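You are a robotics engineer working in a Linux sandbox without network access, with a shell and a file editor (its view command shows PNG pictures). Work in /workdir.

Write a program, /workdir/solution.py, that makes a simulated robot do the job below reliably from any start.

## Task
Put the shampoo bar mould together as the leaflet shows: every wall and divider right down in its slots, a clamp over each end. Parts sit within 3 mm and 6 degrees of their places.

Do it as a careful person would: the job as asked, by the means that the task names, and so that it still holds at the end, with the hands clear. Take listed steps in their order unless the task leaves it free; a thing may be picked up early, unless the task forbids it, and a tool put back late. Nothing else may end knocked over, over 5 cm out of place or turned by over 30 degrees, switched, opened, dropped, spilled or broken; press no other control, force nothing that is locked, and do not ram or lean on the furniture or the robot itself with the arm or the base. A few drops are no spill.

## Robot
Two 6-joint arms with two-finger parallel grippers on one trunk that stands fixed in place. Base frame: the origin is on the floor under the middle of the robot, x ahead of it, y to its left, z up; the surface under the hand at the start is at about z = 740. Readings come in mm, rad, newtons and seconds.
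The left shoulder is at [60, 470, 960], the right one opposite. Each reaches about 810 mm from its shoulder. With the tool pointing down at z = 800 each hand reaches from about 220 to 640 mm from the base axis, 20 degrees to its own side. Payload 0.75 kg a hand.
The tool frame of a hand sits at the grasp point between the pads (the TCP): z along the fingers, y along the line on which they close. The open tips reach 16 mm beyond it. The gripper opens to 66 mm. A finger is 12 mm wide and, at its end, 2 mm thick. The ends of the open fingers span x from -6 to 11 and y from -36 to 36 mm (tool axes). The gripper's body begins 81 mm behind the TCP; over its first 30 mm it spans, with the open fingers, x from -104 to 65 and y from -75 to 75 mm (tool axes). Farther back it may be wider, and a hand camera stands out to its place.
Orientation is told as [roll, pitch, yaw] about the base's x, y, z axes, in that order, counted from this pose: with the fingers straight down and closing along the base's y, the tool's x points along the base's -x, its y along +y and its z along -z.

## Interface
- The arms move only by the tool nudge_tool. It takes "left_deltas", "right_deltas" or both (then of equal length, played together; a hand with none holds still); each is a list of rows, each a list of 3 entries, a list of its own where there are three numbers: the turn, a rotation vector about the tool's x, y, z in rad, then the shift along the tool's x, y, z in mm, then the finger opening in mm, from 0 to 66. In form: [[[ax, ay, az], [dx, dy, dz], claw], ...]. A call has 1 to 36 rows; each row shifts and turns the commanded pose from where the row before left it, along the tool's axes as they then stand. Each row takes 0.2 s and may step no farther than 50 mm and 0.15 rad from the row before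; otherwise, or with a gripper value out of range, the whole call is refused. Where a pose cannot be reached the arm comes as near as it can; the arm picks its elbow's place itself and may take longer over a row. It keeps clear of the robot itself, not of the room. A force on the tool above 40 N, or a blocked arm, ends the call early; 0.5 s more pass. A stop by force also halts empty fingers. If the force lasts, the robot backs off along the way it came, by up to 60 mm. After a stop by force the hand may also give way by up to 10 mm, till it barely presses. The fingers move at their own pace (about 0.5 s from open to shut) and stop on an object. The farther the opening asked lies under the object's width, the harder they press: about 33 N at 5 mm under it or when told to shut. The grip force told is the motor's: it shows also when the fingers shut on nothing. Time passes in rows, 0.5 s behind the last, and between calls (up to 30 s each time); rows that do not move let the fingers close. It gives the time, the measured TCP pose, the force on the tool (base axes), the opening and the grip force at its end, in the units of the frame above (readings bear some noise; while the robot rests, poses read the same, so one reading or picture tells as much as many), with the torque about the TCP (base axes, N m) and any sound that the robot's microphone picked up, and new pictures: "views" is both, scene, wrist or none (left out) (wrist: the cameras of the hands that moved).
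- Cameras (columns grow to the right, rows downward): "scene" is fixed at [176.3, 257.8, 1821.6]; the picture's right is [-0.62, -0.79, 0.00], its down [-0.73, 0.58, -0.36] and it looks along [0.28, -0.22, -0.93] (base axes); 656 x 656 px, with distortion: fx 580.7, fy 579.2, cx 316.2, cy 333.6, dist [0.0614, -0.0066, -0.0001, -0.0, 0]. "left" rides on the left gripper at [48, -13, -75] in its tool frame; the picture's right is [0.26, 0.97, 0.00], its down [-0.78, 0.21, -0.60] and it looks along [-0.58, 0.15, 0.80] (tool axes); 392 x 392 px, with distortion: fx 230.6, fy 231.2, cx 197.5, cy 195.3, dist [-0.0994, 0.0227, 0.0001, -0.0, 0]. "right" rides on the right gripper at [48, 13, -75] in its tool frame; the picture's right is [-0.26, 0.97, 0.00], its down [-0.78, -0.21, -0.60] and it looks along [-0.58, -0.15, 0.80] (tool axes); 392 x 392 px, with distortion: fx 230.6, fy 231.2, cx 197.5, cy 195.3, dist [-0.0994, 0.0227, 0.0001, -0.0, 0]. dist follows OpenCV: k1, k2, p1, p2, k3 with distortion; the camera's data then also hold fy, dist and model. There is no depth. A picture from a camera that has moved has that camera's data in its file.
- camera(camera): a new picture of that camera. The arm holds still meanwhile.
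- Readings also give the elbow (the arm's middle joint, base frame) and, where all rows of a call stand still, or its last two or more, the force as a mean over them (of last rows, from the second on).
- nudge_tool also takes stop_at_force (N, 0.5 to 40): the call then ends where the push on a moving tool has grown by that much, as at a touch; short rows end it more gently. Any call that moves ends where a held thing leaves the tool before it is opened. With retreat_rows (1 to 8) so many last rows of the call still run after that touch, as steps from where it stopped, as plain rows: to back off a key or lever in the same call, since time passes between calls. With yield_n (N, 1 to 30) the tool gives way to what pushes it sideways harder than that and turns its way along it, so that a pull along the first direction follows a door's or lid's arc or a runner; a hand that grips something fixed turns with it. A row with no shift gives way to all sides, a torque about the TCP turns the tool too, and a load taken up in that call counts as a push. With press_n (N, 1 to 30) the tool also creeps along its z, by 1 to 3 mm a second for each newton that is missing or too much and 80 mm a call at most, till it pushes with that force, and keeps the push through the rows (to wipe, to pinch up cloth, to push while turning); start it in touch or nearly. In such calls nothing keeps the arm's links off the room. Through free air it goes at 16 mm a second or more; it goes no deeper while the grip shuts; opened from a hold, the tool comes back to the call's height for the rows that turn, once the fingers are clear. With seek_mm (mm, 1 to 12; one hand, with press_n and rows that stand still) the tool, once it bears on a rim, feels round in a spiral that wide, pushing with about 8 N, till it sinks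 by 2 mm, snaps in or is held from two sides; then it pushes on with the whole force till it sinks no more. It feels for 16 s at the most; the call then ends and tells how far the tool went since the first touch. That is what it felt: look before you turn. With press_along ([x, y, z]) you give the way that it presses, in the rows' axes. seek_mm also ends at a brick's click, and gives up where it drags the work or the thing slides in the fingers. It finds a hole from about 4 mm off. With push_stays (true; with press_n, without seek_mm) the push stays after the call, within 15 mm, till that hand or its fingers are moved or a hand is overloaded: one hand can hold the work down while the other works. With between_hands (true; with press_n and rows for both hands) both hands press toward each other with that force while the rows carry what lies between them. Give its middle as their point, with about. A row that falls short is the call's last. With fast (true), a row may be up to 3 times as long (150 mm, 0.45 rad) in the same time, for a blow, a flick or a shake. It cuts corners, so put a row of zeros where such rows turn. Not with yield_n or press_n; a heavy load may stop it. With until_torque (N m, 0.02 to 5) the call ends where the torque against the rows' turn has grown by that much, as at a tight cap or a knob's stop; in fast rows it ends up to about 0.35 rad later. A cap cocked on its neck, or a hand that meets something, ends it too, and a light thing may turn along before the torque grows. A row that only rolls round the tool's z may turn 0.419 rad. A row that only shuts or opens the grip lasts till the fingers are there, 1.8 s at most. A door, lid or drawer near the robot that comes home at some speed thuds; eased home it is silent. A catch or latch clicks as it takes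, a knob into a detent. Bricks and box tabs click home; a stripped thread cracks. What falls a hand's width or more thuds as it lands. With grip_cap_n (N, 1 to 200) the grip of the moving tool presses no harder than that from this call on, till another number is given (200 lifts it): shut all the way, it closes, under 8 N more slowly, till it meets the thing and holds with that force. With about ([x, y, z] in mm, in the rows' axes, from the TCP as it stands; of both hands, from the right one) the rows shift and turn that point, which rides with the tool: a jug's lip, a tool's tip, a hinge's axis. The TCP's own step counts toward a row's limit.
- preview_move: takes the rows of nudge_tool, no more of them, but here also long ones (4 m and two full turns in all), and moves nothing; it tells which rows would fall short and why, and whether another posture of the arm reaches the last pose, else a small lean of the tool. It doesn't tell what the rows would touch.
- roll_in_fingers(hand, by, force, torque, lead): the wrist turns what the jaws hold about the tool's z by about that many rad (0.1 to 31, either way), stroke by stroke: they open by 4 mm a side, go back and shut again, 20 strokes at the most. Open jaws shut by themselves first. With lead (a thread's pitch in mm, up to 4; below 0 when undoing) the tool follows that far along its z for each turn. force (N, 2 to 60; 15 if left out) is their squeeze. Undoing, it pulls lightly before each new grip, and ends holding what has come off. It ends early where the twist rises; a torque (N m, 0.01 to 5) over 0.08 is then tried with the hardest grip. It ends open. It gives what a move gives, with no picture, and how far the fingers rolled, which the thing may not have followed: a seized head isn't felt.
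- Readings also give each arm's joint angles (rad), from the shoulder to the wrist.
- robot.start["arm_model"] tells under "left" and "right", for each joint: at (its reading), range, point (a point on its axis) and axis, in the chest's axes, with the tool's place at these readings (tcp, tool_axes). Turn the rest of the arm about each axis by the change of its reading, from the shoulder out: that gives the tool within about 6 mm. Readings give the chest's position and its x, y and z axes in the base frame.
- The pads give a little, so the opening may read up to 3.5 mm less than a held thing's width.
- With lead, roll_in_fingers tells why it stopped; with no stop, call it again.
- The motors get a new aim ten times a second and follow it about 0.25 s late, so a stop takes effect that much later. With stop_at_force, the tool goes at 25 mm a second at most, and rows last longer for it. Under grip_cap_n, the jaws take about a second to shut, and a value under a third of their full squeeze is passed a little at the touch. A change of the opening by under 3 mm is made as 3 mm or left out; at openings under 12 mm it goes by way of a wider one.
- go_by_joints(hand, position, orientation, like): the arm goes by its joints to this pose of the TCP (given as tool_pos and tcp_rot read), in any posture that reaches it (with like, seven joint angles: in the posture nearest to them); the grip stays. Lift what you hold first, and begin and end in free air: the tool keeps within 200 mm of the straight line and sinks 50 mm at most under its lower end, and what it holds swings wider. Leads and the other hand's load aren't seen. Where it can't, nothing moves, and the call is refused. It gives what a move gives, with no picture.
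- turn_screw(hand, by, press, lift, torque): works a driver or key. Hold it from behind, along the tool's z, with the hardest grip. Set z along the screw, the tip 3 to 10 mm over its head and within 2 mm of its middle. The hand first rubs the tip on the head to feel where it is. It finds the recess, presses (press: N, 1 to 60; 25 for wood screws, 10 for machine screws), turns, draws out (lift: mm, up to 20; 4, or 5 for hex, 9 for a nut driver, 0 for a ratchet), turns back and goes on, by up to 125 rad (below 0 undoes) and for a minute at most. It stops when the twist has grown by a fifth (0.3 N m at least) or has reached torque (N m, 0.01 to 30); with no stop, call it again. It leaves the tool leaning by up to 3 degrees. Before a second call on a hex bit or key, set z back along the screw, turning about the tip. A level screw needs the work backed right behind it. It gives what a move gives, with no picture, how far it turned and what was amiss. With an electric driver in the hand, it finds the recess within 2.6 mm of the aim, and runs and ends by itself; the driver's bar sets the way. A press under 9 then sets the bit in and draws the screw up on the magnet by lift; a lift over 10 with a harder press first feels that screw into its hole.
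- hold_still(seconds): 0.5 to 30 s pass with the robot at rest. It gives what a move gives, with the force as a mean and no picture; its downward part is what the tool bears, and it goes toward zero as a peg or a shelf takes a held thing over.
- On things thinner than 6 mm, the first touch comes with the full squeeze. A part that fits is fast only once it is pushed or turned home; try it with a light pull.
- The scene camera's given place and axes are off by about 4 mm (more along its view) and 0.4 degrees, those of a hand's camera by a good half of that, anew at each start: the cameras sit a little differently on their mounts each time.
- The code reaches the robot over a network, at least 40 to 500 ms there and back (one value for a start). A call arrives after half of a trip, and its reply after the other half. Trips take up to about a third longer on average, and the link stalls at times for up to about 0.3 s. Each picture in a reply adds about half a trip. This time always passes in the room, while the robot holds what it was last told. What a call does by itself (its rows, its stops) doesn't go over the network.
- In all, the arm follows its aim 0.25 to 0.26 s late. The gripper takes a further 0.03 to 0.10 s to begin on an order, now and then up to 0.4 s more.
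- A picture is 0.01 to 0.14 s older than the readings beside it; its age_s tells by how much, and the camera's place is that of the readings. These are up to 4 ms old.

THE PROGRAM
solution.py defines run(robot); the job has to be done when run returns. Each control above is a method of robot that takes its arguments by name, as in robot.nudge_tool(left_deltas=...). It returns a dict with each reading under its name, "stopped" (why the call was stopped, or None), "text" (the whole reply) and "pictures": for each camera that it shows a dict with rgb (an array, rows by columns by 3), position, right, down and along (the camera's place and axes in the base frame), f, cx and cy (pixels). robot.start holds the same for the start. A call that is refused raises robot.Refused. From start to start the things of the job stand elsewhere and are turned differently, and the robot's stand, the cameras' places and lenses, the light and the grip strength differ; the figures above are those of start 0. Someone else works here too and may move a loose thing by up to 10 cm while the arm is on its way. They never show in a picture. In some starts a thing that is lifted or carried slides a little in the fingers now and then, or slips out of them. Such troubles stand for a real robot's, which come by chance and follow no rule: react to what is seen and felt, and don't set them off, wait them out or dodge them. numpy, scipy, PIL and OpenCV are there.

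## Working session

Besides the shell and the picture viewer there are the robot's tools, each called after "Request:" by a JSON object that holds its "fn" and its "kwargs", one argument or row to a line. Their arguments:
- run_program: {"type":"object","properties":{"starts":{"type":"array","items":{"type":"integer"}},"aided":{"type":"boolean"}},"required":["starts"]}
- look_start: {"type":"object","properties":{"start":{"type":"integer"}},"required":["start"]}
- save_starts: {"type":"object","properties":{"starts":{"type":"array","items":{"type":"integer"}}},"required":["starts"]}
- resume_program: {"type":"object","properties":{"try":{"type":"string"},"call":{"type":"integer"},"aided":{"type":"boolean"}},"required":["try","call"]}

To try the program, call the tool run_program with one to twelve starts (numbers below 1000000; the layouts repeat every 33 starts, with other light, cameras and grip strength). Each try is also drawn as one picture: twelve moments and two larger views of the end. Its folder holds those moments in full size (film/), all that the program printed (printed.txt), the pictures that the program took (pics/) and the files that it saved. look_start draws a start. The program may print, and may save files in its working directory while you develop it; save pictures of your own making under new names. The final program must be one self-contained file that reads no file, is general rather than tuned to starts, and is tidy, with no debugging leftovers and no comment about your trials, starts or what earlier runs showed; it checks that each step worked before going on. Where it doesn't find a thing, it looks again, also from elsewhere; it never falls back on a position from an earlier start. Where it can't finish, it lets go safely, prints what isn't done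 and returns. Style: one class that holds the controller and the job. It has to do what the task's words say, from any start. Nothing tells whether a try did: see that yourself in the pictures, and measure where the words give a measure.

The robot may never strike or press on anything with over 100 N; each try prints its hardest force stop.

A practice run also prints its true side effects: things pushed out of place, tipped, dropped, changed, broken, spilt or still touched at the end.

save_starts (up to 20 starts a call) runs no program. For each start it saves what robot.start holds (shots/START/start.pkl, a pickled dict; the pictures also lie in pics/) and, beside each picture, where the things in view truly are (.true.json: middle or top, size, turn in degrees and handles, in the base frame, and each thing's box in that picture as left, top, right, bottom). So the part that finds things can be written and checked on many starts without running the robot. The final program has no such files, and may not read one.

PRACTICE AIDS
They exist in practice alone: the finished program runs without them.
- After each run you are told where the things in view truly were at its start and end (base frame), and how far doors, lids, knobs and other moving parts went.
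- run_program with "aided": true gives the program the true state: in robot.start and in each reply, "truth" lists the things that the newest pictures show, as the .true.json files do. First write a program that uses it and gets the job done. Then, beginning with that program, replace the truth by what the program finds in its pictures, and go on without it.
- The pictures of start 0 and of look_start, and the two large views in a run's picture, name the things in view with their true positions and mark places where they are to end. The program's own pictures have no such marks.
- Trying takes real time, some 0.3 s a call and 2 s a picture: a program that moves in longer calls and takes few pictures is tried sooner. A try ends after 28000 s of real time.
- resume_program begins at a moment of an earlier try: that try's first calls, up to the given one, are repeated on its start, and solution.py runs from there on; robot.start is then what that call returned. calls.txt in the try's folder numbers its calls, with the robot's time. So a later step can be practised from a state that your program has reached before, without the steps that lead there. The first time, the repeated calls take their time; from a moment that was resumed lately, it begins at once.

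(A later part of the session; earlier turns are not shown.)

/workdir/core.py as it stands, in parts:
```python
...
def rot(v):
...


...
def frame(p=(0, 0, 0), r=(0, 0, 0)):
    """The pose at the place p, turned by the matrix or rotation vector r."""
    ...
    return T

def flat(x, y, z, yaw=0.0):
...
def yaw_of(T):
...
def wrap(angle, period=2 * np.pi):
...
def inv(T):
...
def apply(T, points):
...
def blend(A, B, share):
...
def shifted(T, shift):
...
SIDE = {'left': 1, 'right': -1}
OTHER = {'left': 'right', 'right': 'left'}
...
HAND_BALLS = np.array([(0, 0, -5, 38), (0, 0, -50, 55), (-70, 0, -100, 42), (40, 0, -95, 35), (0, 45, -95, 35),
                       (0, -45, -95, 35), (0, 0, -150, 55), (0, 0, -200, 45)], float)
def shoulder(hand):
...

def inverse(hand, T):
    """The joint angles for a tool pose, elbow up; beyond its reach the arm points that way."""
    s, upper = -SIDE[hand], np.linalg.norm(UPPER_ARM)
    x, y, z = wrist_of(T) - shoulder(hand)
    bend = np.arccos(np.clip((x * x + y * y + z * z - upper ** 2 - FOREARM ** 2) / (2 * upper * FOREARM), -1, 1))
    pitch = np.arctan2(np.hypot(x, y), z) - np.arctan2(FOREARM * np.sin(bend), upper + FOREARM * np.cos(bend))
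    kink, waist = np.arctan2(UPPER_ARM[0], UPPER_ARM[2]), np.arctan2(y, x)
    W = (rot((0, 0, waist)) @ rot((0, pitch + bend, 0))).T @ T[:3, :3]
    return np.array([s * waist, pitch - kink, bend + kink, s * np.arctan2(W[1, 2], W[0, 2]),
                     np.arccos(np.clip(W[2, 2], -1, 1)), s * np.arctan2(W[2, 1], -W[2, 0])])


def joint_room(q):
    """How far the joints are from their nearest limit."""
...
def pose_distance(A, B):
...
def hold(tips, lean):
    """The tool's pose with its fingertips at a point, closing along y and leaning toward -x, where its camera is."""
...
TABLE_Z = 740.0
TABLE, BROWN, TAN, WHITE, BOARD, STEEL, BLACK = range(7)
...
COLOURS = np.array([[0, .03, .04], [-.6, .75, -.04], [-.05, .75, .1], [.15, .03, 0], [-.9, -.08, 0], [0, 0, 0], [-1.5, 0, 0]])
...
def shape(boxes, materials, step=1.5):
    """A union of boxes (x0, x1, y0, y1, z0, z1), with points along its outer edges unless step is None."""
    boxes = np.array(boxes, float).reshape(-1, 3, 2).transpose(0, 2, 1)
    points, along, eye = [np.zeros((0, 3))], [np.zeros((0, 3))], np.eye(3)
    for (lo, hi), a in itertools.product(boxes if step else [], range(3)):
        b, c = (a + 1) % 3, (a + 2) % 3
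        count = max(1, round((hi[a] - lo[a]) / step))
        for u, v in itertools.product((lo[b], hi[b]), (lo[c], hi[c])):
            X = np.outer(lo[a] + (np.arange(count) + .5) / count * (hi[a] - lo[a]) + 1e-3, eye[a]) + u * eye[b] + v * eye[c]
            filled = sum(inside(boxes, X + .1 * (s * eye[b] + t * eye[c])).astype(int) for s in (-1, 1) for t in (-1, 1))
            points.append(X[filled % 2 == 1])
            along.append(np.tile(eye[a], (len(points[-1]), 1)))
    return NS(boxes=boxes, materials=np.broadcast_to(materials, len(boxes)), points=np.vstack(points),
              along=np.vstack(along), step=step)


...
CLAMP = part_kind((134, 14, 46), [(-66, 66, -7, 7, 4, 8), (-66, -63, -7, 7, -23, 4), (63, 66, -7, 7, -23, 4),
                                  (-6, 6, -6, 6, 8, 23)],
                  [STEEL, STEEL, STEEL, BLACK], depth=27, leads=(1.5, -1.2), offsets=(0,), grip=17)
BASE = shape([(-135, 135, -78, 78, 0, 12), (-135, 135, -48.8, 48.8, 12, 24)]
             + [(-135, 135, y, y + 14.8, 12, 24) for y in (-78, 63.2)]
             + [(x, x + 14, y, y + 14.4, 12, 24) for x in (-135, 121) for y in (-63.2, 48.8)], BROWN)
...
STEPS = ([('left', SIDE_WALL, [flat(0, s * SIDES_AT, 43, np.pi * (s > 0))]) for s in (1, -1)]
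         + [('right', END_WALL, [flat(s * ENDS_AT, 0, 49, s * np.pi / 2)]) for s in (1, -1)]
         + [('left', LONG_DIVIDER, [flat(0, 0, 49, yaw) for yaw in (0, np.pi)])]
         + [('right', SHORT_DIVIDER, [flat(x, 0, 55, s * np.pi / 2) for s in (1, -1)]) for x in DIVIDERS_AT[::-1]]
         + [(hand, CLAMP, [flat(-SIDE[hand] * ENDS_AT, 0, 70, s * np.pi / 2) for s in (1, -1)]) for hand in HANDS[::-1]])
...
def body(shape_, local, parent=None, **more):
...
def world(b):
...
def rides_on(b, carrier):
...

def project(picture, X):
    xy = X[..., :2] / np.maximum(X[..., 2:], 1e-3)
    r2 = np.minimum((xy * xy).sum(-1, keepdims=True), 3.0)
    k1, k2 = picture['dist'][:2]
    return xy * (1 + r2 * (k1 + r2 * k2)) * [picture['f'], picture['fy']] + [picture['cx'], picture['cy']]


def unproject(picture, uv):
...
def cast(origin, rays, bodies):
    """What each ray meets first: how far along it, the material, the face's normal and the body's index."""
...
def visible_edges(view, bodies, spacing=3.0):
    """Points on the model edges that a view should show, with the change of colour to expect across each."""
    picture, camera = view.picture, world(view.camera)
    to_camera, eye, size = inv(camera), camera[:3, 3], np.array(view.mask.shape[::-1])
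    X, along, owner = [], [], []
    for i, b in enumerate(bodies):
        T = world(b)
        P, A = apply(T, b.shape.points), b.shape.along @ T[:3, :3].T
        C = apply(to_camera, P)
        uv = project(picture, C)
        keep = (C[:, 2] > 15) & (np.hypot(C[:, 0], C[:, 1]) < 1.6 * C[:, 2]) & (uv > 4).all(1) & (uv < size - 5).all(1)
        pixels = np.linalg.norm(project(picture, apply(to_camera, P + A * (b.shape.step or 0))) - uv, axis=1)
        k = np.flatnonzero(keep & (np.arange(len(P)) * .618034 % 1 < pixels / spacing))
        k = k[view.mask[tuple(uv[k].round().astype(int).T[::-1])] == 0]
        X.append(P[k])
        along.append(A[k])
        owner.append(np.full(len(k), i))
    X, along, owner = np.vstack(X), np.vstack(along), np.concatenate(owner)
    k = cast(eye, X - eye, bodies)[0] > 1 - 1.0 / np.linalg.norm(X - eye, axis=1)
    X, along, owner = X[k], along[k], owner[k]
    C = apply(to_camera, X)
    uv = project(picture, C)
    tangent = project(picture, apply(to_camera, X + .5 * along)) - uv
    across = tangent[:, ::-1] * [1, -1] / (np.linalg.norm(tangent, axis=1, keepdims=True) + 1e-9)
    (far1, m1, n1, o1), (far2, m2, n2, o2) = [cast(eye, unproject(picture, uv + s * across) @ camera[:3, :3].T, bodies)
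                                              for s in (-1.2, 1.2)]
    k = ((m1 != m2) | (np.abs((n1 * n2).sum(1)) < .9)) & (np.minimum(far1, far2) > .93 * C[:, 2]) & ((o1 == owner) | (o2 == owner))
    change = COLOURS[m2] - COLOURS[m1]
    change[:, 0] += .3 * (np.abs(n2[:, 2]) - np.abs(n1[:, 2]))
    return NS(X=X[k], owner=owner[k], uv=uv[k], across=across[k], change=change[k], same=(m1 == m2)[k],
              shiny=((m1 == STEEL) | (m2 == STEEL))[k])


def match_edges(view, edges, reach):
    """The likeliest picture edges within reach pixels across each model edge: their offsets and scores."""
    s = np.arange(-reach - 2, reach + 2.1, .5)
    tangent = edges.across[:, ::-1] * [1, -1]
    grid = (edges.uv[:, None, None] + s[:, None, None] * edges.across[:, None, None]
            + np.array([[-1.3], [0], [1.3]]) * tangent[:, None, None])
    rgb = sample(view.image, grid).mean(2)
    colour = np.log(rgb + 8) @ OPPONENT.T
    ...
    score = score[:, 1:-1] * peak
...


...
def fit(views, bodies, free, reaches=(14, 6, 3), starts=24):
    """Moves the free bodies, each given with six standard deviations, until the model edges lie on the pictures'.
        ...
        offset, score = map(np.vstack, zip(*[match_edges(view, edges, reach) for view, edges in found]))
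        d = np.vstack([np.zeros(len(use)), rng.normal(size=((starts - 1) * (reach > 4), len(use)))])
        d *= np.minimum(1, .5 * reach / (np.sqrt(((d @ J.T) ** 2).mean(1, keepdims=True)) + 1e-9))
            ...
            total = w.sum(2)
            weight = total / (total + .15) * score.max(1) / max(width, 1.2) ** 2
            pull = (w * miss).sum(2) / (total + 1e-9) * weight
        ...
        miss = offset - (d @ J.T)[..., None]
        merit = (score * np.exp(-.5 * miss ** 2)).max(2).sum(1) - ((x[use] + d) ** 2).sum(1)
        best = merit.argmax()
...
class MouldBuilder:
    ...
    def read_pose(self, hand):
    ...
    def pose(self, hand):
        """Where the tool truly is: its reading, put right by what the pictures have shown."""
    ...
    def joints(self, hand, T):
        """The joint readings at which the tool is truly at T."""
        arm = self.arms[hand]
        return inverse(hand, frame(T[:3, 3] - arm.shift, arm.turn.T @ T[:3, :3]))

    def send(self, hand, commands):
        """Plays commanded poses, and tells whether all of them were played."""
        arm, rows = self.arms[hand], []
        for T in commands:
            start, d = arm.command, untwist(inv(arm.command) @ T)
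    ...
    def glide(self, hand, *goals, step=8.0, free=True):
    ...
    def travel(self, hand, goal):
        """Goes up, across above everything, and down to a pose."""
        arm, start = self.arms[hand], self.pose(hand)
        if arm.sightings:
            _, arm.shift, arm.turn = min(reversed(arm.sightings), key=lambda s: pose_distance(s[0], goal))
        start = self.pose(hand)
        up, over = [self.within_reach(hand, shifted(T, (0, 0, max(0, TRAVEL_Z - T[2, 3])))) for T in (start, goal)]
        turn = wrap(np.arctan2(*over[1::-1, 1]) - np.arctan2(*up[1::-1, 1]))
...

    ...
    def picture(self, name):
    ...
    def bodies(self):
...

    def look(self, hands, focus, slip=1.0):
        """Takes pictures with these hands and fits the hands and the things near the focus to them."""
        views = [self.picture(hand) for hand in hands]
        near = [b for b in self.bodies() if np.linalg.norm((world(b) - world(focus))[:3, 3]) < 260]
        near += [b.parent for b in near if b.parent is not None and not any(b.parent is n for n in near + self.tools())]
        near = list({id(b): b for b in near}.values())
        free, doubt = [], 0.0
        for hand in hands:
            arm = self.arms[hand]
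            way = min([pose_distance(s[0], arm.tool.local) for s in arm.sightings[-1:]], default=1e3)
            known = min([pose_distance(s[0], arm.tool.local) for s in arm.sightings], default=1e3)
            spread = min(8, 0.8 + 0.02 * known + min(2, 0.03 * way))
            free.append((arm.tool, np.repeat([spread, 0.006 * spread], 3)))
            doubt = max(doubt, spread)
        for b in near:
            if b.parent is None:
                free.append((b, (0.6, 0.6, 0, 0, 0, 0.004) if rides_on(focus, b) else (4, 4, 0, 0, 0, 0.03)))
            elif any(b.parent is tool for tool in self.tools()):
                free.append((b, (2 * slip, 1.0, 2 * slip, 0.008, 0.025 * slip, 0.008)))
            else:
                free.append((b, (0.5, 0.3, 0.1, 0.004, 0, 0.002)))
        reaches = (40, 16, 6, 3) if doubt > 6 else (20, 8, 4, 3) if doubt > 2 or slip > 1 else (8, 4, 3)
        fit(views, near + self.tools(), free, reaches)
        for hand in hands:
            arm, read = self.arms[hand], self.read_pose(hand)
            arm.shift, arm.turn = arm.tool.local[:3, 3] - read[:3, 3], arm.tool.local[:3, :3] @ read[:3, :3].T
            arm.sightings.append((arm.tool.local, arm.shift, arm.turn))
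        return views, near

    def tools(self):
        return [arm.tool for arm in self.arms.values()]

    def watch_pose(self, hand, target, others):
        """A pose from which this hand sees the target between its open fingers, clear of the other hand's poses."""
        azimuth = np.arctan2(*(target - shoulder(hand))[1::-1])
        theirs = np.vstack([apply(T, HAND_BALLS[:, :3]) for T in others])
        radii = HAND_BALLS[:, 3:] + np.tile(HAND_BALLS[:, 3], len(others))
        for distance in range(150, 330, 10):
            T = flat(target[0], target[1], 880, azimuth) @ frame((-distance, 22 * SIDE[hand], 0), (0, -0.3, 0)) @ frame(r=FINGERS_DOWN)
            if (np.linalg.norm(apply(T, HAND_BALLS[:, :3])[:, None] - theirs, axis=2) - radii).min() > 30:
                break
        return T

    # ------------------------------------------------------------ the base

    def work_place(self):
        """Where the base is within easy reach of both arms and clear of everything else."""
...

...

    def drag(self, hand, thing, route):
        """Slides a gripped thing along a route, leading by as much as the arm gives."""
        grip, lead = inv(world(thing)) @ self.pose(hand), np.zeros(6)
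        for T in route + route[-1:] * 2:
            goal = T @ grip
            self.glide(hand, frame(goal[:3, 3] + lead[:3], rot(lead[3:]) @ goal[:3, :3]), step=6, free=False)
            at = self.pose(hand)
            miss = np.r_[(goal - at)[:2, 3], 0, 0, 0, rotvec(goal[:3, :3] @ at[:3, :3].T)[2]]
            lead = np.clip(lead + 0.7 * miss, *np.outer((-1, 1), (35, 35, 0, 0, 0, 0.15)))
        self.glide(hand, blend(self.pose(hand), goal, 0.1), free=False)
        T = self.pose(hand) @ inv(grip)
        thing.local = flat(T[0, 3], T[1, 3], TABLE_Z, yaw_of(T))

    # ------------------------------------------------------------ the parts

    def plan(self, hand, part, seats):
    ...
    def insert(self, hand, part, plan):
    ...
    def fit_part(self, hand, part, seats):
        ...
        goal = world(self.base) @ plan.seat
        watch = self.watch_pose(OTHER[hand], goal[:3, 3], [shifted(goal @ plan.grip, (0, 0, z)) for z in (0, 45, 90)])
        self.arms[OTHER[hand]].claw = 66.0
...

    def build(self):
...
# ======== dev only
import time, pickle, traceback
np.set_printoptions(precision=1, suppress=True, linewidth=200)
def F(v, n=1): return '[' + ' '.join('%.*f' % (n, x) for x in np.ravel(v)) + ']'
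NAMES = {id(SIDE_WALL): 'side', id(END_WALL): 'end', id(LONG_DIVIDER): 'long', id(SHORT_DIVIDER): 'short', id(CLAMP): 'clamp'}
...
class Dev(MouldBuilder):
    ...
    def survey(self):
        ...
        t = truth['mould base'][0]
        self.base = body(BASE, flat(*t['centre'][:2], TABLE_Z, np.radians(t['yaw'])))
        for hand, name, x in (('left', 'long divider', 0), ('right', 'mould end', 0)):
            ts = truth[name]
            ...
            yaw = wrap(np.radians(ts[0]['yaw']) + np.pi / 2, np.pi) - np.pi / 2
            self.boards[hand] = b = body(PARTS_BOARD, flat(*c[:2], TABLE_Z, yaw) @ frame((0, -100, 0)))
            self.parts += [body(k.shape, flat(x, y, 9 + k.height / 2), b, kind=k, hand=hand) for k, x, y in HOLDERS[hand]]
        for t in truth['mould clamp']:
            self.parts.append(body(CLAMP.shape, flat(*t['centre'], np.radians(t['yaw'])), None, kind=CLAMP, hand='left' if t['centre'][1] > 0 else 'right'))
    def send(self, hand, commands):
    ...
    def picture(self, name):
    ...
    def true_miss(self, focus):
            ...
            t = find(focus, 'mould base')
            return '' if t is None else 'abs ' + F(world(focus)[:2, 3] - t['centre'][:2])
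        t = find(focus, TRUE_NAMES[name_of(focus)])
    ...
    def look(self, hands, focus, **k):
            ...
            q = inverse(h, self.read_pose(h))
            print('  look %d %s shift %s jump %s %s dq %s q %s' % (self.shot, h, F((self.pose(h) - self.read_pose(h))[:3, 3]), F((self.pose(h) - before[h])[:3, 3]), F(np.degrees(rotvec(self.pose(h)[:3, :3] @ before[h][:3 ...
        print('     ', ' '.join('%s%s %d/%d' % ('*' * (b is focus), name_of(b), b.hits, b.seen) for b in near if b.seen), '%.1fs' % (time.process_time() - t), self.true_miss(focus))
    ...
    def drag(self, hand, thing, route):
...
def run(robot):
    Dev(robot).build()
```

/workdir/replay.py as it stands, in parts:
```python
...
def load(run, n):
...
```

```bash
cd /workdir && for h in left right; do grep -E "look [0-9]+ $h" runs/016_start4/printed.txt | sed 's/jump.*dq/dq/' | cut -c1-110 | awk 'NR%2==1'; done; python replay.py 16 5 2>&1 | tail -3
```

```text
  look 1 left shift [0.5 0.2 6.4] dq [-21 -38 64 72 -57 22] q [0.77 0.79 0.89 0.22 1.25 -0.83]
  look 3 left shift [0.7 -0.0 0.7] dq [-17 -13 21 50 -34 50] q [1.22 0.53 1.41 -0.18 0.94 0.37]
  look 5 left shift [-2.1 3.4 7.8] dq [-3 -34 37 9 -23 97] q [0.94 0.64 1.40 -0.08 0.78 0.01]
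  look 7 left shift [-0.6 2.4 9.4] dq [-5 -31 26 13 -11 90] q [0.94 0.69 1.43 -0.06 0.72 -0.01]
  look 9 left shift [2.7 0.0 3.6] dq [-23 -13 12 69 -23 39] q [1.16 0.69 1.30 -0.18 0.84 0.28]
  look 11 left shift [4.1 1.1 2.7] dq [-21 -14 17 50 -28 50] q [1.17 0.75 1.31 -0.20 0.82 0.31]
  look 14 left shift [1.4 2.5 5.1] dq [-25 -25 29 69 -31 19] q [0.95 0.45 1.62 0.00 0.81 -0.15]
  look 17 left shift [-1.6 0.1 7.9] dq [-13 -27 -4 47 25 58] q [0.99 -0.10 2.40 -0.04 0.58 -0.10]
  look 19 left shift [-1.6 0.3 8.4] dq [-13 -32 1 47 18 59] q [0.99 -0.10 2.40 -0.04 0.58 -0.10]
  look 21 left shift [1.7 0.1 3.9] dq [-12 -12 9 35 -17 64] q [1.06 0.49 1.53 -0.12 0.80 0.15]
  look 23 left shift [4.1 1.0 3.9] dq [-20 -13 11 50 -21 54] q [1.07 0.60 1.63 -0.15 0.61 0.19]
  look 26 left shift [1.6 2.0 4.3] dq [-26 -21 23 70 -29 23] q [0.98 0.33 1.80 -0.05 0.75 -0.08]
  look 29 left shift [1.9 1.6 4.3] dq [-25 -20 17 63 -24 25] q [0.98 0.22 1.98 -0.05 0.68 -0.10]
  look 31 left shift [1.7 1.8 4.7] dq [-21 -21 17 52 -21 36] q [0.98 0.22 1.98 -0.05 0.68 -0.10]
  look 34 left shift [2.1 2.0 4.7] dq [-25 -22 16 57 -19 27] q [0.98 0.11 2.14 -0.03 0.63 -0.11]
  look 37 left shift [2.2 2.2 4.9] dq [-33 -23 13 74 -12 5] q [0.98 -0.00 2.28 -0.03 0.60 -0.12]
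  look 39 left shift [2.1 2.3 5.0] dq [-34 -24 14 77 -13 3] q [0.98 0.00 2.28 -0.03 0.60 -0.12]
  look 42 left shift [1.2 2.4 4.8] dq [-25 -23 25 69 -27 23] q [0.97 0.43 1.64 -0.05 0.80 -0.08]
  look 44 left shift [-1.7 1.1 4.5] dq [-41 -33 11 92 -24 -7] q [0.77 0.36 1.88 -0.41 1.07 2.07]
  look 46 left shift [-3.5 2.8 -1.4] dq [-20 -19 20 62 -23 42] q [1.24 0.57 1.45 -0.44 1.28 2.01]
  look 5 right shift [1.7 5.1 12.7] dq [-18 -16 -19 77 17 -12] q [0.92 0.26 1.89 0.02 0.69 -0.08]
  look 7 right shift [1.4 5.4 12.9] dq [-19 -17 -19 80 18 -16] q [0.92 0.26 1.90 0.02 0.69 -0.08]
  look 10 right shift [-0.5 4.8 9.6] dq [-17 -25 -7 81 5 -21] q [0.98 -0.01 2.33 -0.05 0.56 -0.07]
  look 12 right shift [-4.8 -4.0 -1.1] dq [-27 -99 189 65 -122 15] q [0.21 1.10 0.47 -0.26 1.59 1.74]
  look 14 right shift [-4.0 6.8 3.5] dq [-9 -29 42 64 -57 17] q [0.83 0.73 1.11 -0.07 1.28 0.13]
  look 16 right shift [-8.5 -5.0 7.5] dq [-28 -195 381 86 -217 -78] q [0.16 1.15 0.35 0.34 1.54 -1.45]
  look 18 right shift [-4.6 3.0 3.5] dq [-3 -12 5 47 -24 25] q [1.33 0.57 1.51 -0.61 0.69 1.01]
  look 21 right shift [-0.6 6.3 6.6] dq [-6 -16 3 55 -24 14] q [0.96 0.16 2.10 -0.06 0.61 -0.05]
  look 23 right shift [-0.8 6.1 8.0] dq [-5 -18 -2 55 -12 15] q [0.96 0.16 2.10 -0.06 0.61 -0.05]
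  look 25 right shift [-1.9 5.8 6.2] dq [-5 -15 7 50 -28 25] q [0.94 0.44 1.58 -0.18 0.81 0.30]
  look 27 right shift [-0.7 5.3 5.1] dq [-8 -12 5 61 -26 15] q [0.95 0.56 1.65 -0.20 0.65 0.35]
  look 29 right shift [-2.7 6.1 5.4] dq [-4 -13 5 49 -27 28] q [1.03 0.47 1.53 -0.22 0.83 0.42]
  look 31 right shift [-1.2 5.3 4.9] dq [-10 -9 -2 66 -16 14] q [1.04 0.60 1.56 -0.24 0.72 0.47]
  look 33 right shift [-2.5 5.7 5.1] dq [-8 -12 4 57 -28 20] q [1.11 0.53 1.44 -0.25 0.88 0.51]
  look 35 right shift [-1.9 5.9 4.4] dq [-10 -11 4 61 -28 17] q [1.11 0.66 1.41 -0.24 0.85 0.53]
  look 37 right shift [-2.8 5.6 5.2] dq [-9 -11 -0 60 -23 17] q [1.18 0.59 1.35 -0.29 0.93 0.60]
  look 39 right shift [-1.9 4.8 4.6] dq [-11 -8 -5 69 -13 11] q [1.19 0.71 1.42 -0.32 0.74 0.66]
  look 41 right shift [-0.9 4.4 5.9] dq [-10 -18 15 61 -36 15] q [0.85 0.43 1.65 -0.16 0.73 0.21]
  look 43 right shift [-0.3 5.0 5.3] dq [-7 -13 10 52 -31 23] q [0.85 0.57 1.56 -0.15 0.70 0.21]
  look 46 right shift [-1.7 7.2 5.6] dq [-7 -16 9 63 -39 6] q [1.11 0.15 2.09 -0.01 0.66 -0.11]
    state, reading, pics, truth = pickle.load(open('%s/look_%03d.pkl' % (run, n), 'rb'))
                                              ~~~~^^^^^^^^^^^^^^^^^^^^^^^^^^^^^^^^^^^^^
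FileNotFoundError: [Errno 2] No such file or directory: 'runs/016_start4/look_005.pkl'
```

```bash
cd /workdir && ls runs/016_start4 | head -20; ls runs/016_start4/pics | head -5; grep -c . runs/016_start4/printed.txt; grep -n "replay" solution.py
```

```text
calls.txt
film
film.png
pics
printed.txt
solution.py
000_left.json
000_left.png
000_right.json
000_right.png
000_scene.json
195
925:        if self.robot is not None and not getattr(self.robot, 'replay', False):
```

```bash
cd /workdir && sed -i "s/if self.robot is not None and not getattr(self.robot, 'replay', False):/if type(self.robot).__name__ != 'Fake':/" src/z_dev.py && python - <<'E'
import cv2,numpy as np
r='runs/015_start4/'
a=cv2.imread(r+'fit_006_right.png'); b=cv2.imread(r+'fit_007_right.png'); c=cv2.imread(r+'fit_006_left.png')
f=lambda im,x,y,w,h:cv2.resize(im[y:y+h,x:x+w],None,fx=2.2,fy=2.2,interpolation=cv2.INTER_NEAREST)
cv2.imwrite('v/m.png',np.vstack([f(a,0,130,588,260),f(b,0,130,588,200)]))
E
```

```text
(no output)
```

View /workdir/v/m.png

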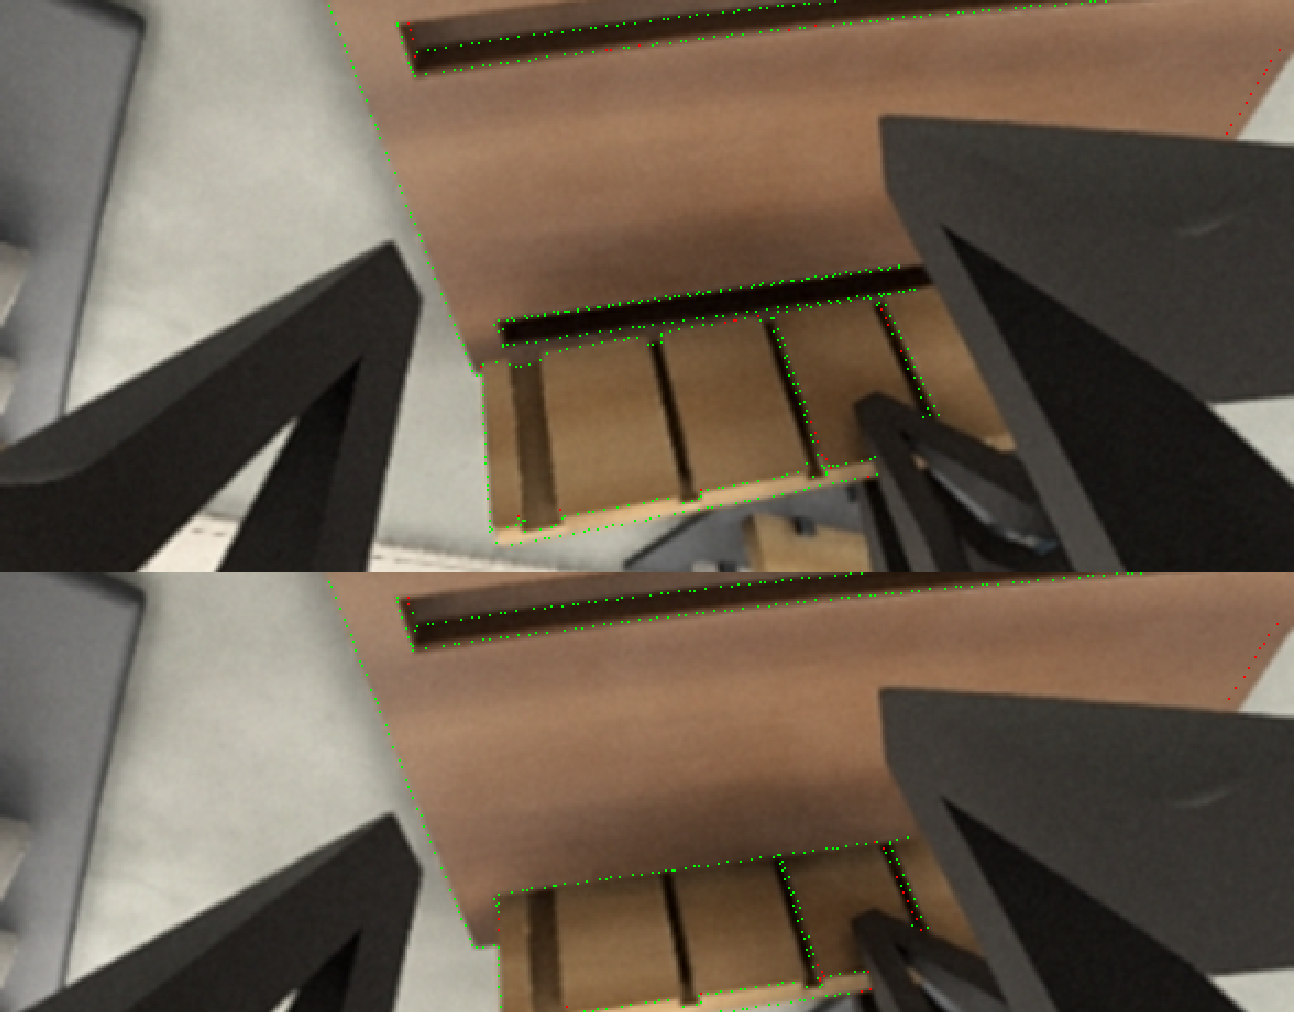

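```bash
cd /workdir && ls runs/016_start4/pics/*.png | tail -18 | xargs -n1 basename | tr '\n' ' '; cd runs/016_start4/pics; python ../../../mont.py ../../../v/m.png 1.25 3 $(ls *.png | tail -14 | sed -n '1p;2p;3p;8p;9p;10p')
```

```text
308_left.png 309_right.png 315_left.png 316_right.png 323_right.png 331_left.png 332_right.png 334_left.png 335_right.png 343_left.png 344_right.png 352_left.png 359_right.png 360_left.png 364_right.png 365_left.png 372_right.png 373_left.png 
```

View /workdir/v/m.png

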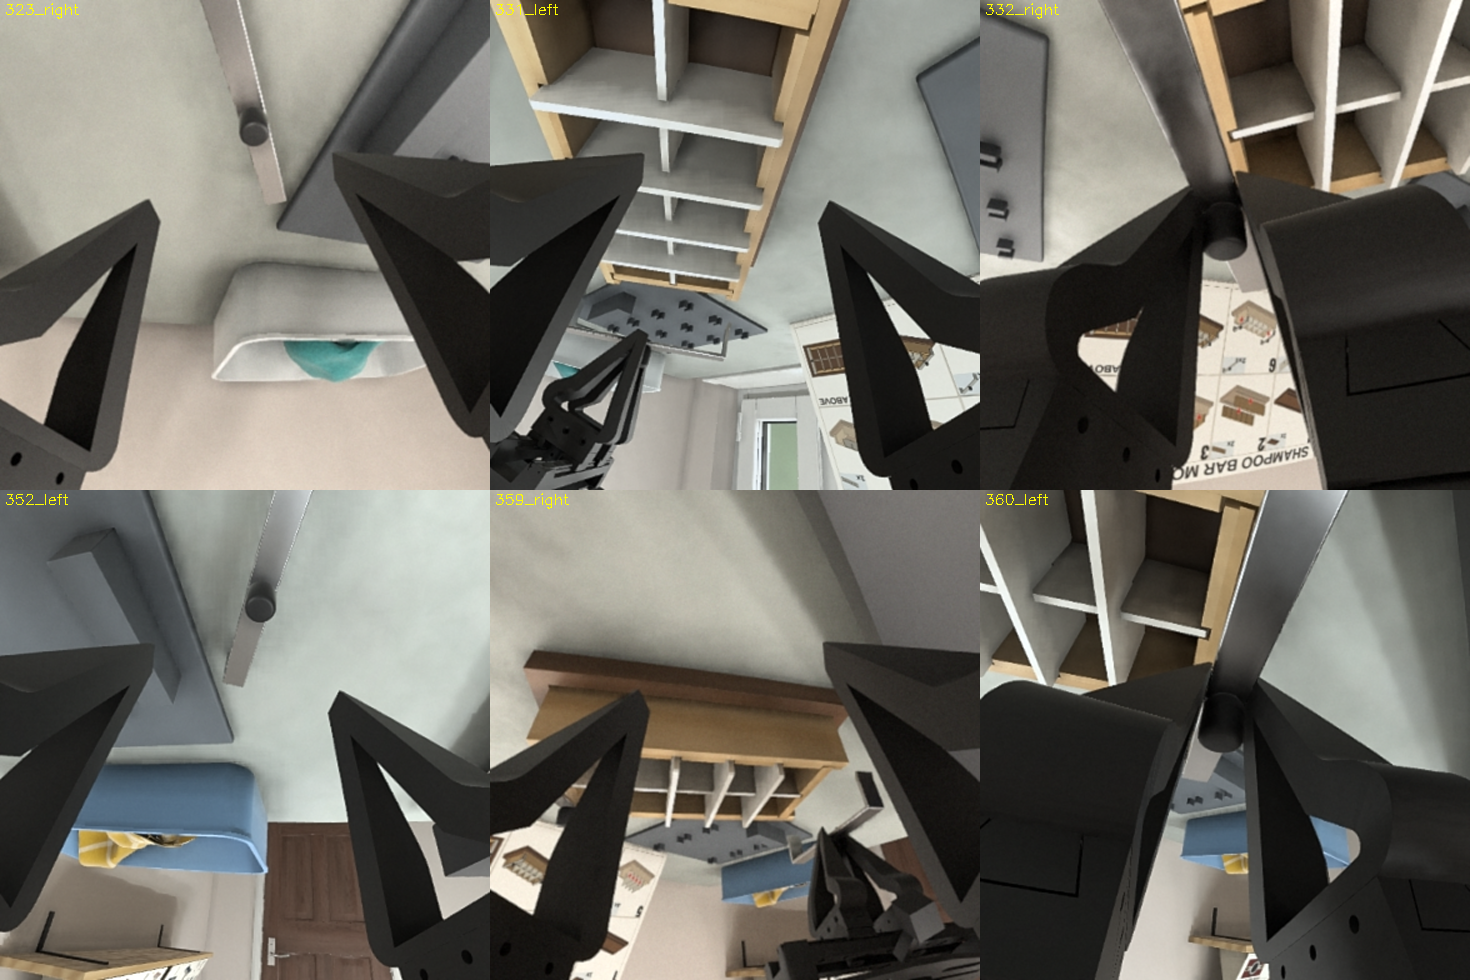

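```bash
cd /workdir && python - <<'E'
s=open('src/c_parts.py').read()
s=s.replace("""    points, along, eye = [np.zeros((0, 3))], [np.zeros((0, 3))], np.eye(3)
""","""    points, along, lines, eye = [np.zeros((0, 3))], [np.zeros((0, 3))], [], np.eye(3)
""")
s=s.replace("""            along.append(np.tile(eye[a], (len(points[-1]), 1)))
    return NS(boxes=boxes, materials=np.broadcast_to(materials, len(boxes)), points=np.vstack(points),
              along=np.vstack(along), step=step)""","""            along.append(np.tile(eye[a], (len(points[-1]), 1)))
            lines += [(a, u, v)] * len(points[-1])
    return NS(boxes=boxes, materials=np.broadcast_to(materials, len(boxes)), points=np.vstack(points), along=np.vstack(along),
              line=np.unique(np.reshape(lines, (-1, 3)), axis=0, return_inverse=True)[1].ravel(), step=step)""")
open('src/c_parts.py','w').write(s)

s=open('src/d_vis.py').read()
s=s.replace("    X, along, owner = [], [], []\n","    X, along, owner, line = [], [], [], []\n")
s=s.replace("""        owner.append(np.full(len(k), i))
    X, along, owner = np.vstack(X), np.vstack(along), np.concatenate(owner)
""","""        owner.append(np.full(len(k), i))
        line.append(b.shape.line[k] + 1000 * i)
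    X, along, owner, line = np.vstack(X), np.vstack(along), np.concatenate(owner), np.concatenate(line)
""")
s=s.replace("    X, along, owner = X[k], along[k], owner[k]\n","    X, along, owner, line = X[k], along[k], owner[k], line[k]\n")
old=s[s.index("    k = ((m1 != m2)"):s.index("def match_edges")]
new="""    alike = (m1 == m2) & (np.abs((n1 * n2).sum(1)) > .9)
    drop = ((rays1 * far1[:, None] - rays2 * far2[:, None]) * n1).sum(1) * alike
    k = (~alike | (np.abs(drop) > 2)) & (np.minimum(far1, far2) > .93 * C[:, 2]) & ((o1 == owner) | (o2 == owner))
    change = COLOURS[m2] - COLOURS[m1]
    change[:, 0] += .3 * (np.abs(n2[:, 2]) - np.abs(n1[:, 2]) - np.sign(drop))
    # The points of one line share their errors, so a long line counts for less than its length.
    weight = np.minimum(1, LINE_POINTS / np.bincount(line[k], minlength=1)[line[k]]) ** LINE_POWER
    return NS(X=X[k], owner=owner[k], uv=uv[k], across=across[k], change=change[k], same=(m1 == m2)[k], weight=weight,
              shiny=((m1 == STEEL) | (m2 == STEEL))[k])


"""
s=s.replace(old,new)
s=s.replace("""    (far1, m1, n1, o1), (far2, m2, n2, o2) = [cast(eye, unproject(picture, uv + s * across) @ camera[:3, :3].T, bodies)
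                                              for s in (-1.2, 1.2)]
""","""    rays1, rays2 = [unproject(picture, uv + s * across) @ camera[:3, :3].T for s in (-1.2, 1.2)]
    (far1, m1, n1, o1), (far2, m2, n2, o2) = cast(eye, rays1, bodies), cast(eye, rays2, bodies)
""")
s=s.replace("def project(","LINE_POINTS, LINE_POWER = 10, 0.6\n\n\ndef project(",1)
s=s.replace("""        d = np.vstack([np.zeros(len(use))""","""        worth = np.concatenate([edges.weight for _, edges in found])
        d = np.vstack([np.zeros(len(use))""")
s=s.replace("weight = total / (total + .15) * score.max(1) / max(width, 1.2) ** 2","weight = total / (total + .15) * score.max(1) * worth / max(width, .8) ** 2")
s=s.replace("merit = (score * np.exp(-.5 * miss ** 2)).max(2).sum(1) - ((x[use] + d) ** 2).sum(1)","merit = (score * np.exp(-.5 * miss ** 2)).max(2) @ worth - .5 * ((x[use] + d) ** 2).sum(1)")
open('src/d_vis.py','w').write(s)

s=open('src/e_motion.py').read()
s=s.replace("""        arm, start = self.arms[hand], self.pose(hand)
        if arm.sightings:
            _, arm.shift, arm.turn = min(reversed(arm.sightings), key=lambda s: pose_distance(s[0], goal))
        start = self.pose(hand)
""","""        arm = self.arms[hand]
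        if arm.sightings:
            T, shift, turn = min(reversed(arm.sightings), key=lambda s: pose_distance(s[0], goal))
            swing = rot((0, 0, bearing(hand, goal) - bearing(hand, T)))
            arm.shift, arm.turn = swing @ shift, swing @ turn @ swing.T
        start = self.pose(hand)
""")
open('src/e_motion.py','w').write(s)
s=open('src/b_arm.py').read()
s=s.replace("def inverse(","""def bearing(hand, T):
    return np.arctan2(*(T[:3, 3] - shoulder(hand))[1::-1])


def inverse(""")
open('src/b_arm.py','w').write(s)

s=open('src/f_job.py').read()
old=s[s.index("    def look("):s.index("    def tools(")]
new='''    def look(self, hands, focus, slip=1.0):
        """Takes pictures with these hands and fits the hands and the things near the focus to them."""
        views = [self.picture(hand) for hand in hands]
        near = [b for b in self.bodies() if np.linalg.norm((world(b) - world(focus))[:3, 3]) < 260]
        near += [b.parent for b in near if b.parent is not None and not any(b.parent is n for n in near + self.tools())]
        near = list({id(b): b for b in near}.values())
        free, doubt = [], 0.0
        for hand in hands:
            arm = self.arms[hand]
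            way = min([pose_distance(s[0], arm.tool.local) for s in arm.sightings[-1:]], default=1e3)
            known = min([pose_distance(s[0], arm.tool.local) for s in arm.sightings], default=1e3)
            spread = min(7, 0.8 + 0.02 * known + min(2.5, 0.03 * way))
            free.append((arm.tool, np.repeat([spread, 0.005 * spread if arm.sightings else 0.06], 3)))
            doubt = max(doubt, spread)
        for b in near:
            if b.parent is None:
                free.append((b, b.doubt * np.array([1, 1, 0, 0, 0, 0.012])))
            elif any(b.parent is tool for tool in self.tools()):
                free.append((b, (2 * slip, 1.0, 2 * slip, 0.008, 0.025 * slip, 0.008)))
            elif b is focus or b.parent is self.base:
                free.append((b, (0.5, 0.3, 0.1, 0.004, 0, 0.002)))
        reaches = (40, 16, 6, 3) if doubt > 3 else (20, 8, 4, 3) if doubt > 2 or slip > 1 else (8, 4, 3)
        fit(views, near + self.tools(), free, reaches)
        for b in near:
            if b.parent is None and rides_on(focus, b):
                b.doubt = 0.7
        for hand in hands:
            arm, read = self.arms[hand], self.read_pose(hand)
            arm.shift, arm.turn = arm.tool.local[:3, 3] - read[:3, 3], arm.tool.local[:3, :3] @ read[:3, :3].T
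            arm.sightings.append((arm.tool.local, arm.shift, arm.turn))
        return views, near

'''
s=s.replace(old,new)
old=s[s.index("    def watch_pose("):s.index("    # ------------------------------------------------------------ the base")]
new='''    def watch_pose(self, hand, target, others):
        """A pose from which this hand sees the target past its fingertips, clear of the other hand's poses."""
        camera, options = self.arms[hand].camera.local, []
        theirs = np.vstack([apply(T, HAND_BALLS[:, :3]) for T in others])
        radii = HAND_BALLS[:, 3:] + np.tile(HAND_BALLS[:, 3], len(others))
        for lean, distance in itertools.product((0.3, 0.45, 0.6, 0.75, 0.9), range(190, 380, 10)):
            T = flat(0, 0, 0, bearing(hand, frame(target))) @ hold((0, 0, 0), lean)
            T = shifted(T, target - apply(T @ camera, distance * np.array([0.05 * SIDE[hand], -0.38, 0.92])))
            room = (np.linalg.norm(apply(T, HAND_BALLS[:, :3])[:, None] - theirs, axis=2) - radii).min()
            faults = max(0, 25 - room) + max(0, 862 - T[2, 3]) + 200 * max(0, 0.08 - joint_room(self.joints(hand, T)))
            options.append((distance + 20 * faults + 80 * lean, T))
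        return min(options, key=lambda o: o[0])[1]

'''
s=s.replace(old,new)
s=s.replace("self.watch_pose(OTHER[hand], goal[:3, 3],","self.watch_pose(OTHER[hand], apply(goal, (0, 0, part.kind.depth - part.kind.height / 2)),")
old=s[s.index("    def drag("):s.index("    # ------------------------------------------------------------ the parts")]
new='''    def drag(self, hand, thing, route):
        """Slides a gripped thing along a route, leading by as much as the arm and the grip give."""
        grip, lead = inv(world(thing)) @ self.pose(hand), np.zeros(6)
        for T in route + route[-1:] * 2:
            goal, held = T @ grip, inv(self.pose(hand)) @ world(thing)
            self.glide(hand, frame(goal[:3, 3] + lead[:3], rot(lead[3:]) @ goal[:3, :3]), step=6, free=False)
            at = self.pose(hand) @ held
            thing.local, thing.doubt = flat(at[0, 3], at[1, 3], TABLE_Z, yaw_of(at)), 5.0
            self.look([hand], thing)
            miss = np.r_[(goal - world(thing) @ grip)[:2, 3], 0, 0, 0, wrap(yaw_of(T) - yaw_of(world(thing)))]
            lead = np.clip(lead + 0.7 * miss, *np.outer((-1, 1), (35, 35, 0, 0, 0, 0.35)))
        self.glide(hand, blend(self.pose(hand), world(thing) @ grip, 0.7), free=False)
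        thing.doubt = 5.0

'''
s=s.replace(old,new)
open('src/f_job.py','w').write(s)

s=open('src/z_dev.py').read()
s=s.replace("import time, pickle, traceback\n","""import time, pickle, traceback, builtins
LOG = [None]
def print(*a): builtins.print(*a, file=LOG[0], flush=True)
""")
s=s.replace("    Dev(robot).build()","    LOG[0] = open('log.txt', 'w')\n    Dev(robot).build()")
s=s.replace("np.radians(t['yaw'])))\n        for hand","np.radians(t['yaw'])), doubt=4.0)\n        for hand")
s=s.replace("@ frame((0, -100, 0)))","@ frame((0, -100, 0)), doubt=4.0)")
s=s.replace("None, kind=CLAMP,","None, doubt=4.0, kind=CLAMP,")
s=s.replace(" dq %s q %s'"," q %s'").replace("F((inverse(h, self.pose(h)) - q) * 1e3, 0), ","")
s=s.replace("return '' if t is None else 'abs ' + F(world(focus)[:2, 3] - t['centre'][:2])","return '' if t is None else 'abs ' + F(world(focus)[:2, 3] - t['centre'][:2]) + ' yaw %.0f true %.0f' % (np.degrees(yaw_of(world(focus))), t['yaw'])")
open('src/z_dev.py','w').write(s)
E
python build.py; python - <<'E'
import sys; sys.path.insert(0,'/workdir')
from core import *
import pickle
st=pickle.load(open('/workdir/shots/4/start.pkl','rb'))
m=Dev(NS(start=st))
m.base=body(BASE,flat(360,0,740,-.87))
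for hand,kind,seats in STEPS:
    goal=world(m.base)@seats[0]
    fl=0 if goal[:3,0]@(goal[:3,3]-shoulder(hand))>0 else np.pi
    grip=flat(0,0,0,fl)@hold((0,0,kind.height/2-19),.3)
    tg=apply(goal,(0,0,kind.depth-kind.height/2))
    T=m.watch_pose(OTHER[hand],tg,[shifted(goal@grip,(0,0,z)) for z in (0,45,90)])
    print(hand,NAMES[id(kind)],F(T[:3,3],0),'lean %.2f'%np.arcsin(np.hypot(*T[:2,2])),'D %.0f'%np.linalg.norm((T@m.arms[OTHER[hand]].camera.local)[:3,3]-tg),F(m.joints(OTHER[hand],T),2))
E
```

```text
left side [314 -60 924] lean 0.60 D 289 [1.03 0.18 1.93 -0.07 0.43 0.11]
left side [239 -131 917] lean 0.60 D 279 [1.10 -0.09 2.31 -0.12 0.32 0.17]
right end [337 23 941] lean 0.75 D 269 [1.03 0.24 1.85 -0.11 0.30 0.14]
right end [203 188 980] lean 0.60 D 299 [1.14 -0.44 2.39 -0.11 0.59 0.18]
left long [274 -98 974] lean 0.60 D 289 [1.06 -0.05 2.05 -0.07 0.55 0.11]
right short [305 57 980] lean 0.60 D 299 [1.05 0.09 1.85 -0.06 0.60 0.10]
right short [280 89 980] lean 0.60 D 299 [1.06 -0.03 2.00 -0.07 0.57 0.11]
right short [255 120 980] lean 0.60 D 299 [1.08 -0.15 2.14 -0.08 0.56 0.13]
right short [231 152 980] lean 0.60 D 299 [1.11 -0.28 2.26 -0.09 0.56 0.15]
right clamp [337 23 941] lean 0.75 D 269 [1.03 0.24 1.85 -0.11 0.30 0.14]
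left clamp [220 -37 980] lean 0.60 D 299 [1.23 0.04 1.92 -0.06 0.59 0.10]
```

Request:
{"fn": "run_program", "kwargs": {
  "starts": [4,5,7],
  "aided": true
}}

```text
start 4: the program ran to its end; ended at 622 s after 364 calls; force stops 3, the hardest at 47 N; side effects: none; picture: runs/017_start4/film.png
truly, at the start (base frame, mm): mould base middle [528.0, -18.0, 752.0], turned -89.0 degrees; mould side middle [514.0, 278.0, 780.0], turned -90.0 degrees; mould end middle [655.0, -263.0, 774.0], turned -90.0 degrees; mould clamp middle [370.0, -357.0, 763.0], turned -61.0 degrees; mould side middle [579.0, 278.0, 780.0], turned -90.0 degrees; mould end middle [655.0, -407.0, 774.0], turned -90.0 degrees; mould clamp middle [367.0, 263.0, 763.0], turned 66.0 degrees; long divider middle [649.0, 278.0, 774.0], turned -90.0 degrees; short divider middle [520.0, -263.0, 780.0], turned -90.0 degrees; short divider middle [520.0, -407.0, 780.0], turned -90.0 degrees; short divider middle [585.0, -263.0, 780.0], turned -90.0 degrees; short divider middle [585.0, -407.0, 780.0], turned -90.0 degrees; parts board middle [555.0, -335.0, 759.0], turned -90.0 degrees; teal t-shirt middle [556.0, -618.0, 776.0], its own corners (two of the hem, then the upper outer ends) [[569.0, -700.0, 746.0], [552.0, -631.0, 745.0], [660.0, -571.0, 745.0], [481.0, -675.0, 745.0]], the middle of its top edge [581.0, -540.0, 750.0], 19% lying open; laundry tub middle [565.0, -626.0, 782.0], turned -90.0 degrees
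truly, at the end (base frame, mm): mould base middle [351.0, -3.0, 752.0], turned -47.0 degrees; mould side middle [392.0, 35.0, 783.0], turned 134.0 degrees; mould end middle [279.0, 74.0, 789.0], turned -137.0 degrees; mould clamp middle [422.0, -78.0, 810.0], turned 44.0 degrees; mould side middle [310.0, -41.0, 783.0], turned -47.0 degrees; mould end middle [424.0, -79.0, 789.0], turned 43.0 degrees; mould clamp middle [284.0, 69.0, 813.0], turned 42.0 degrees; long divider middle [361.0, 23.0, 793.0], turned -47.0 degrees; short divider middle [531.0, -263.0, 780.0], turned -91.0 degrees; short divider middle [382.0, -31.0, 792.0], turned 55.0 degrees; short divider middle [596.0, -259.0, 780.0], turned -91.0 degrees; short divider middle [315.0, 29.0, 834.0], turned 30.0 degrees

start 5: the program ran to its end; ended at 642 s after 352 calls; force stops 0; side effects: md side1 is still touched; picture: runs/017_start5/film.png
truly, at the start (base frame, mm): mould base middle [589.0, 77.0, 752.0], turned -87.0 degrees; mould side middle [520.0, 375.0, 780.0], turned -90.0 degrees; mould end middle [655.0, -163.0, 774.0], turned -90.0 degrees; mould clamp middle [367.0, -219.0, 763.0], turned -70.0 degrees; mould side middle [585.0, 375.0, 780.0], turned -90.0 degrees; mould end middle [655.0, -307.0, 774.0], turned -90.0 degrees; mould clamp middle [355.0, 378.0, 763.0], turned 152.0 degrees; long divider middle [655.0, 375.0, 774.0], turned -90.0 degrees; short divider middle [520.0, -163.0, 780.0], turned -90.0 degrees; short divider middle [520.0, -307.0, 780.0], turned -90.0 degrees; short divider middle [585.0, -163.0, 780.0], turned -90.0 degrees; short divider middle [585.0, -307.0, 780.0], turned -90.0 degrees; parts board middle [555.0, -235.0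, 759.0], turned -90.0 degrees
truly, at the end (base frame, mm): mould base middle [308.0, 194.0, 752.0], turned -34.0 degrees; mould side middle [339.0, 241.0, 783.0], turned 146.0 degrees; mould end middle [221.0, 253.0, 789.0], turned -123.0 degrees; mould clamp middle [418.0, -26.0, 750.0], turned 44.0 degrees; mould side middle [277.0, 147.0, 783.0], turned -34.0 degrees; mould end middle [396.0, 137.0, 789.0], turned 57.0 degrees; mould clamp middle [355.0, 378.0, 763.0], turned 152.0 degrees; long divider middle [315.0, 203.0, 814.0], turned -28.0 degrees; short divider middle [408.0, -10.0, 742.0], turned -143.0 degrees; short divider middle [220.0, 70.0, 794.0], turned 134.0 degrees; short divider middle [592.0, -164.0, 780.0], turned -91.0 degrees; short divider middle [361.0, 158.0, 788.0], turned 56.0 degrees

start 7: the program ran to its end; ended at 595 s after 348 calls; force stops 0; side effects: none; picture: runs/017_start7/film.png
truly, at the start (base frame, mm): mould base middle [518.0, 42.0, 752.0], turned -169.0 degrees; mould side middle [524.0, 381.0, 780.0], turned -89.0 degrees; mould end middle [652.0, -186.0, 774.0], turned -91.0 degrees; mould clamp middle [353.0, -225.0, 763.0], turned -161.0 degrees; mould side middle [589.0, 382.0, 780.0], turned -89.0 degrees; mould end middle [650.0, -330.0, 774.0], turned -91.0 degrees; mould clamp middle [392.0, 446.0, 763.0], turned 101.0 degrees; long divider middle [659.0, 383.0, 774.0], turned -89.0 degrees; short divider middle [517.0, -184.0, 780.0], turned -91.0 degrees; short divider middle [515.0, -328.0, 780.0], turned -91.0 degrees; short divider middle [582.0, -185.0, 780.0], turned -91.0 degrees; short divider middle [580.0, -329.0, 780.0], turned -91.0 degrees; parts board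 middle [559.0, 382.0, 759.0], turned -89.0 degrees; parts board middle [551.0, -256.0, 759.0], turned -91.0 degrees; leaflet middle [820.0, 125.0, 873.0], turned -90.0 degrees
truly, at the end (base frame, mm): mould base middle [371.0, 61.0, 752.0], turned 127.0 degrees; mould side middle [416.0, 95.0, 783.0], turned 127.0 degrees; mould end middle [309.0, 145.0, 789.0], turned -143.0 degrees; mould clamp middle [437.0, -24.0, 810.0], turned 37.0 degrees; mould side middle [327.0, 27.0, 783.0], turned -53.0 degrees; mould end middle [436.0, -22.0, 789.0], turned 37.0 degrees; mould clamp middle [309.0, 144.0, 810.0], turned 37.0 degrees; long divider middle [373.0, 61.0, 789.0], turned -53.0 degrees; short divider middle [512.0, -185.0, 780.0], turned -90.0 degrees; short divider middle [385.0, 45.0, 795.0], turned 37.0 degrees; short divider middle [361.0, 77.0, 795.0], turned -143.0 degrees; short divider middle [336.0, 109.0, 795.0], turned 37.0 degrees
```

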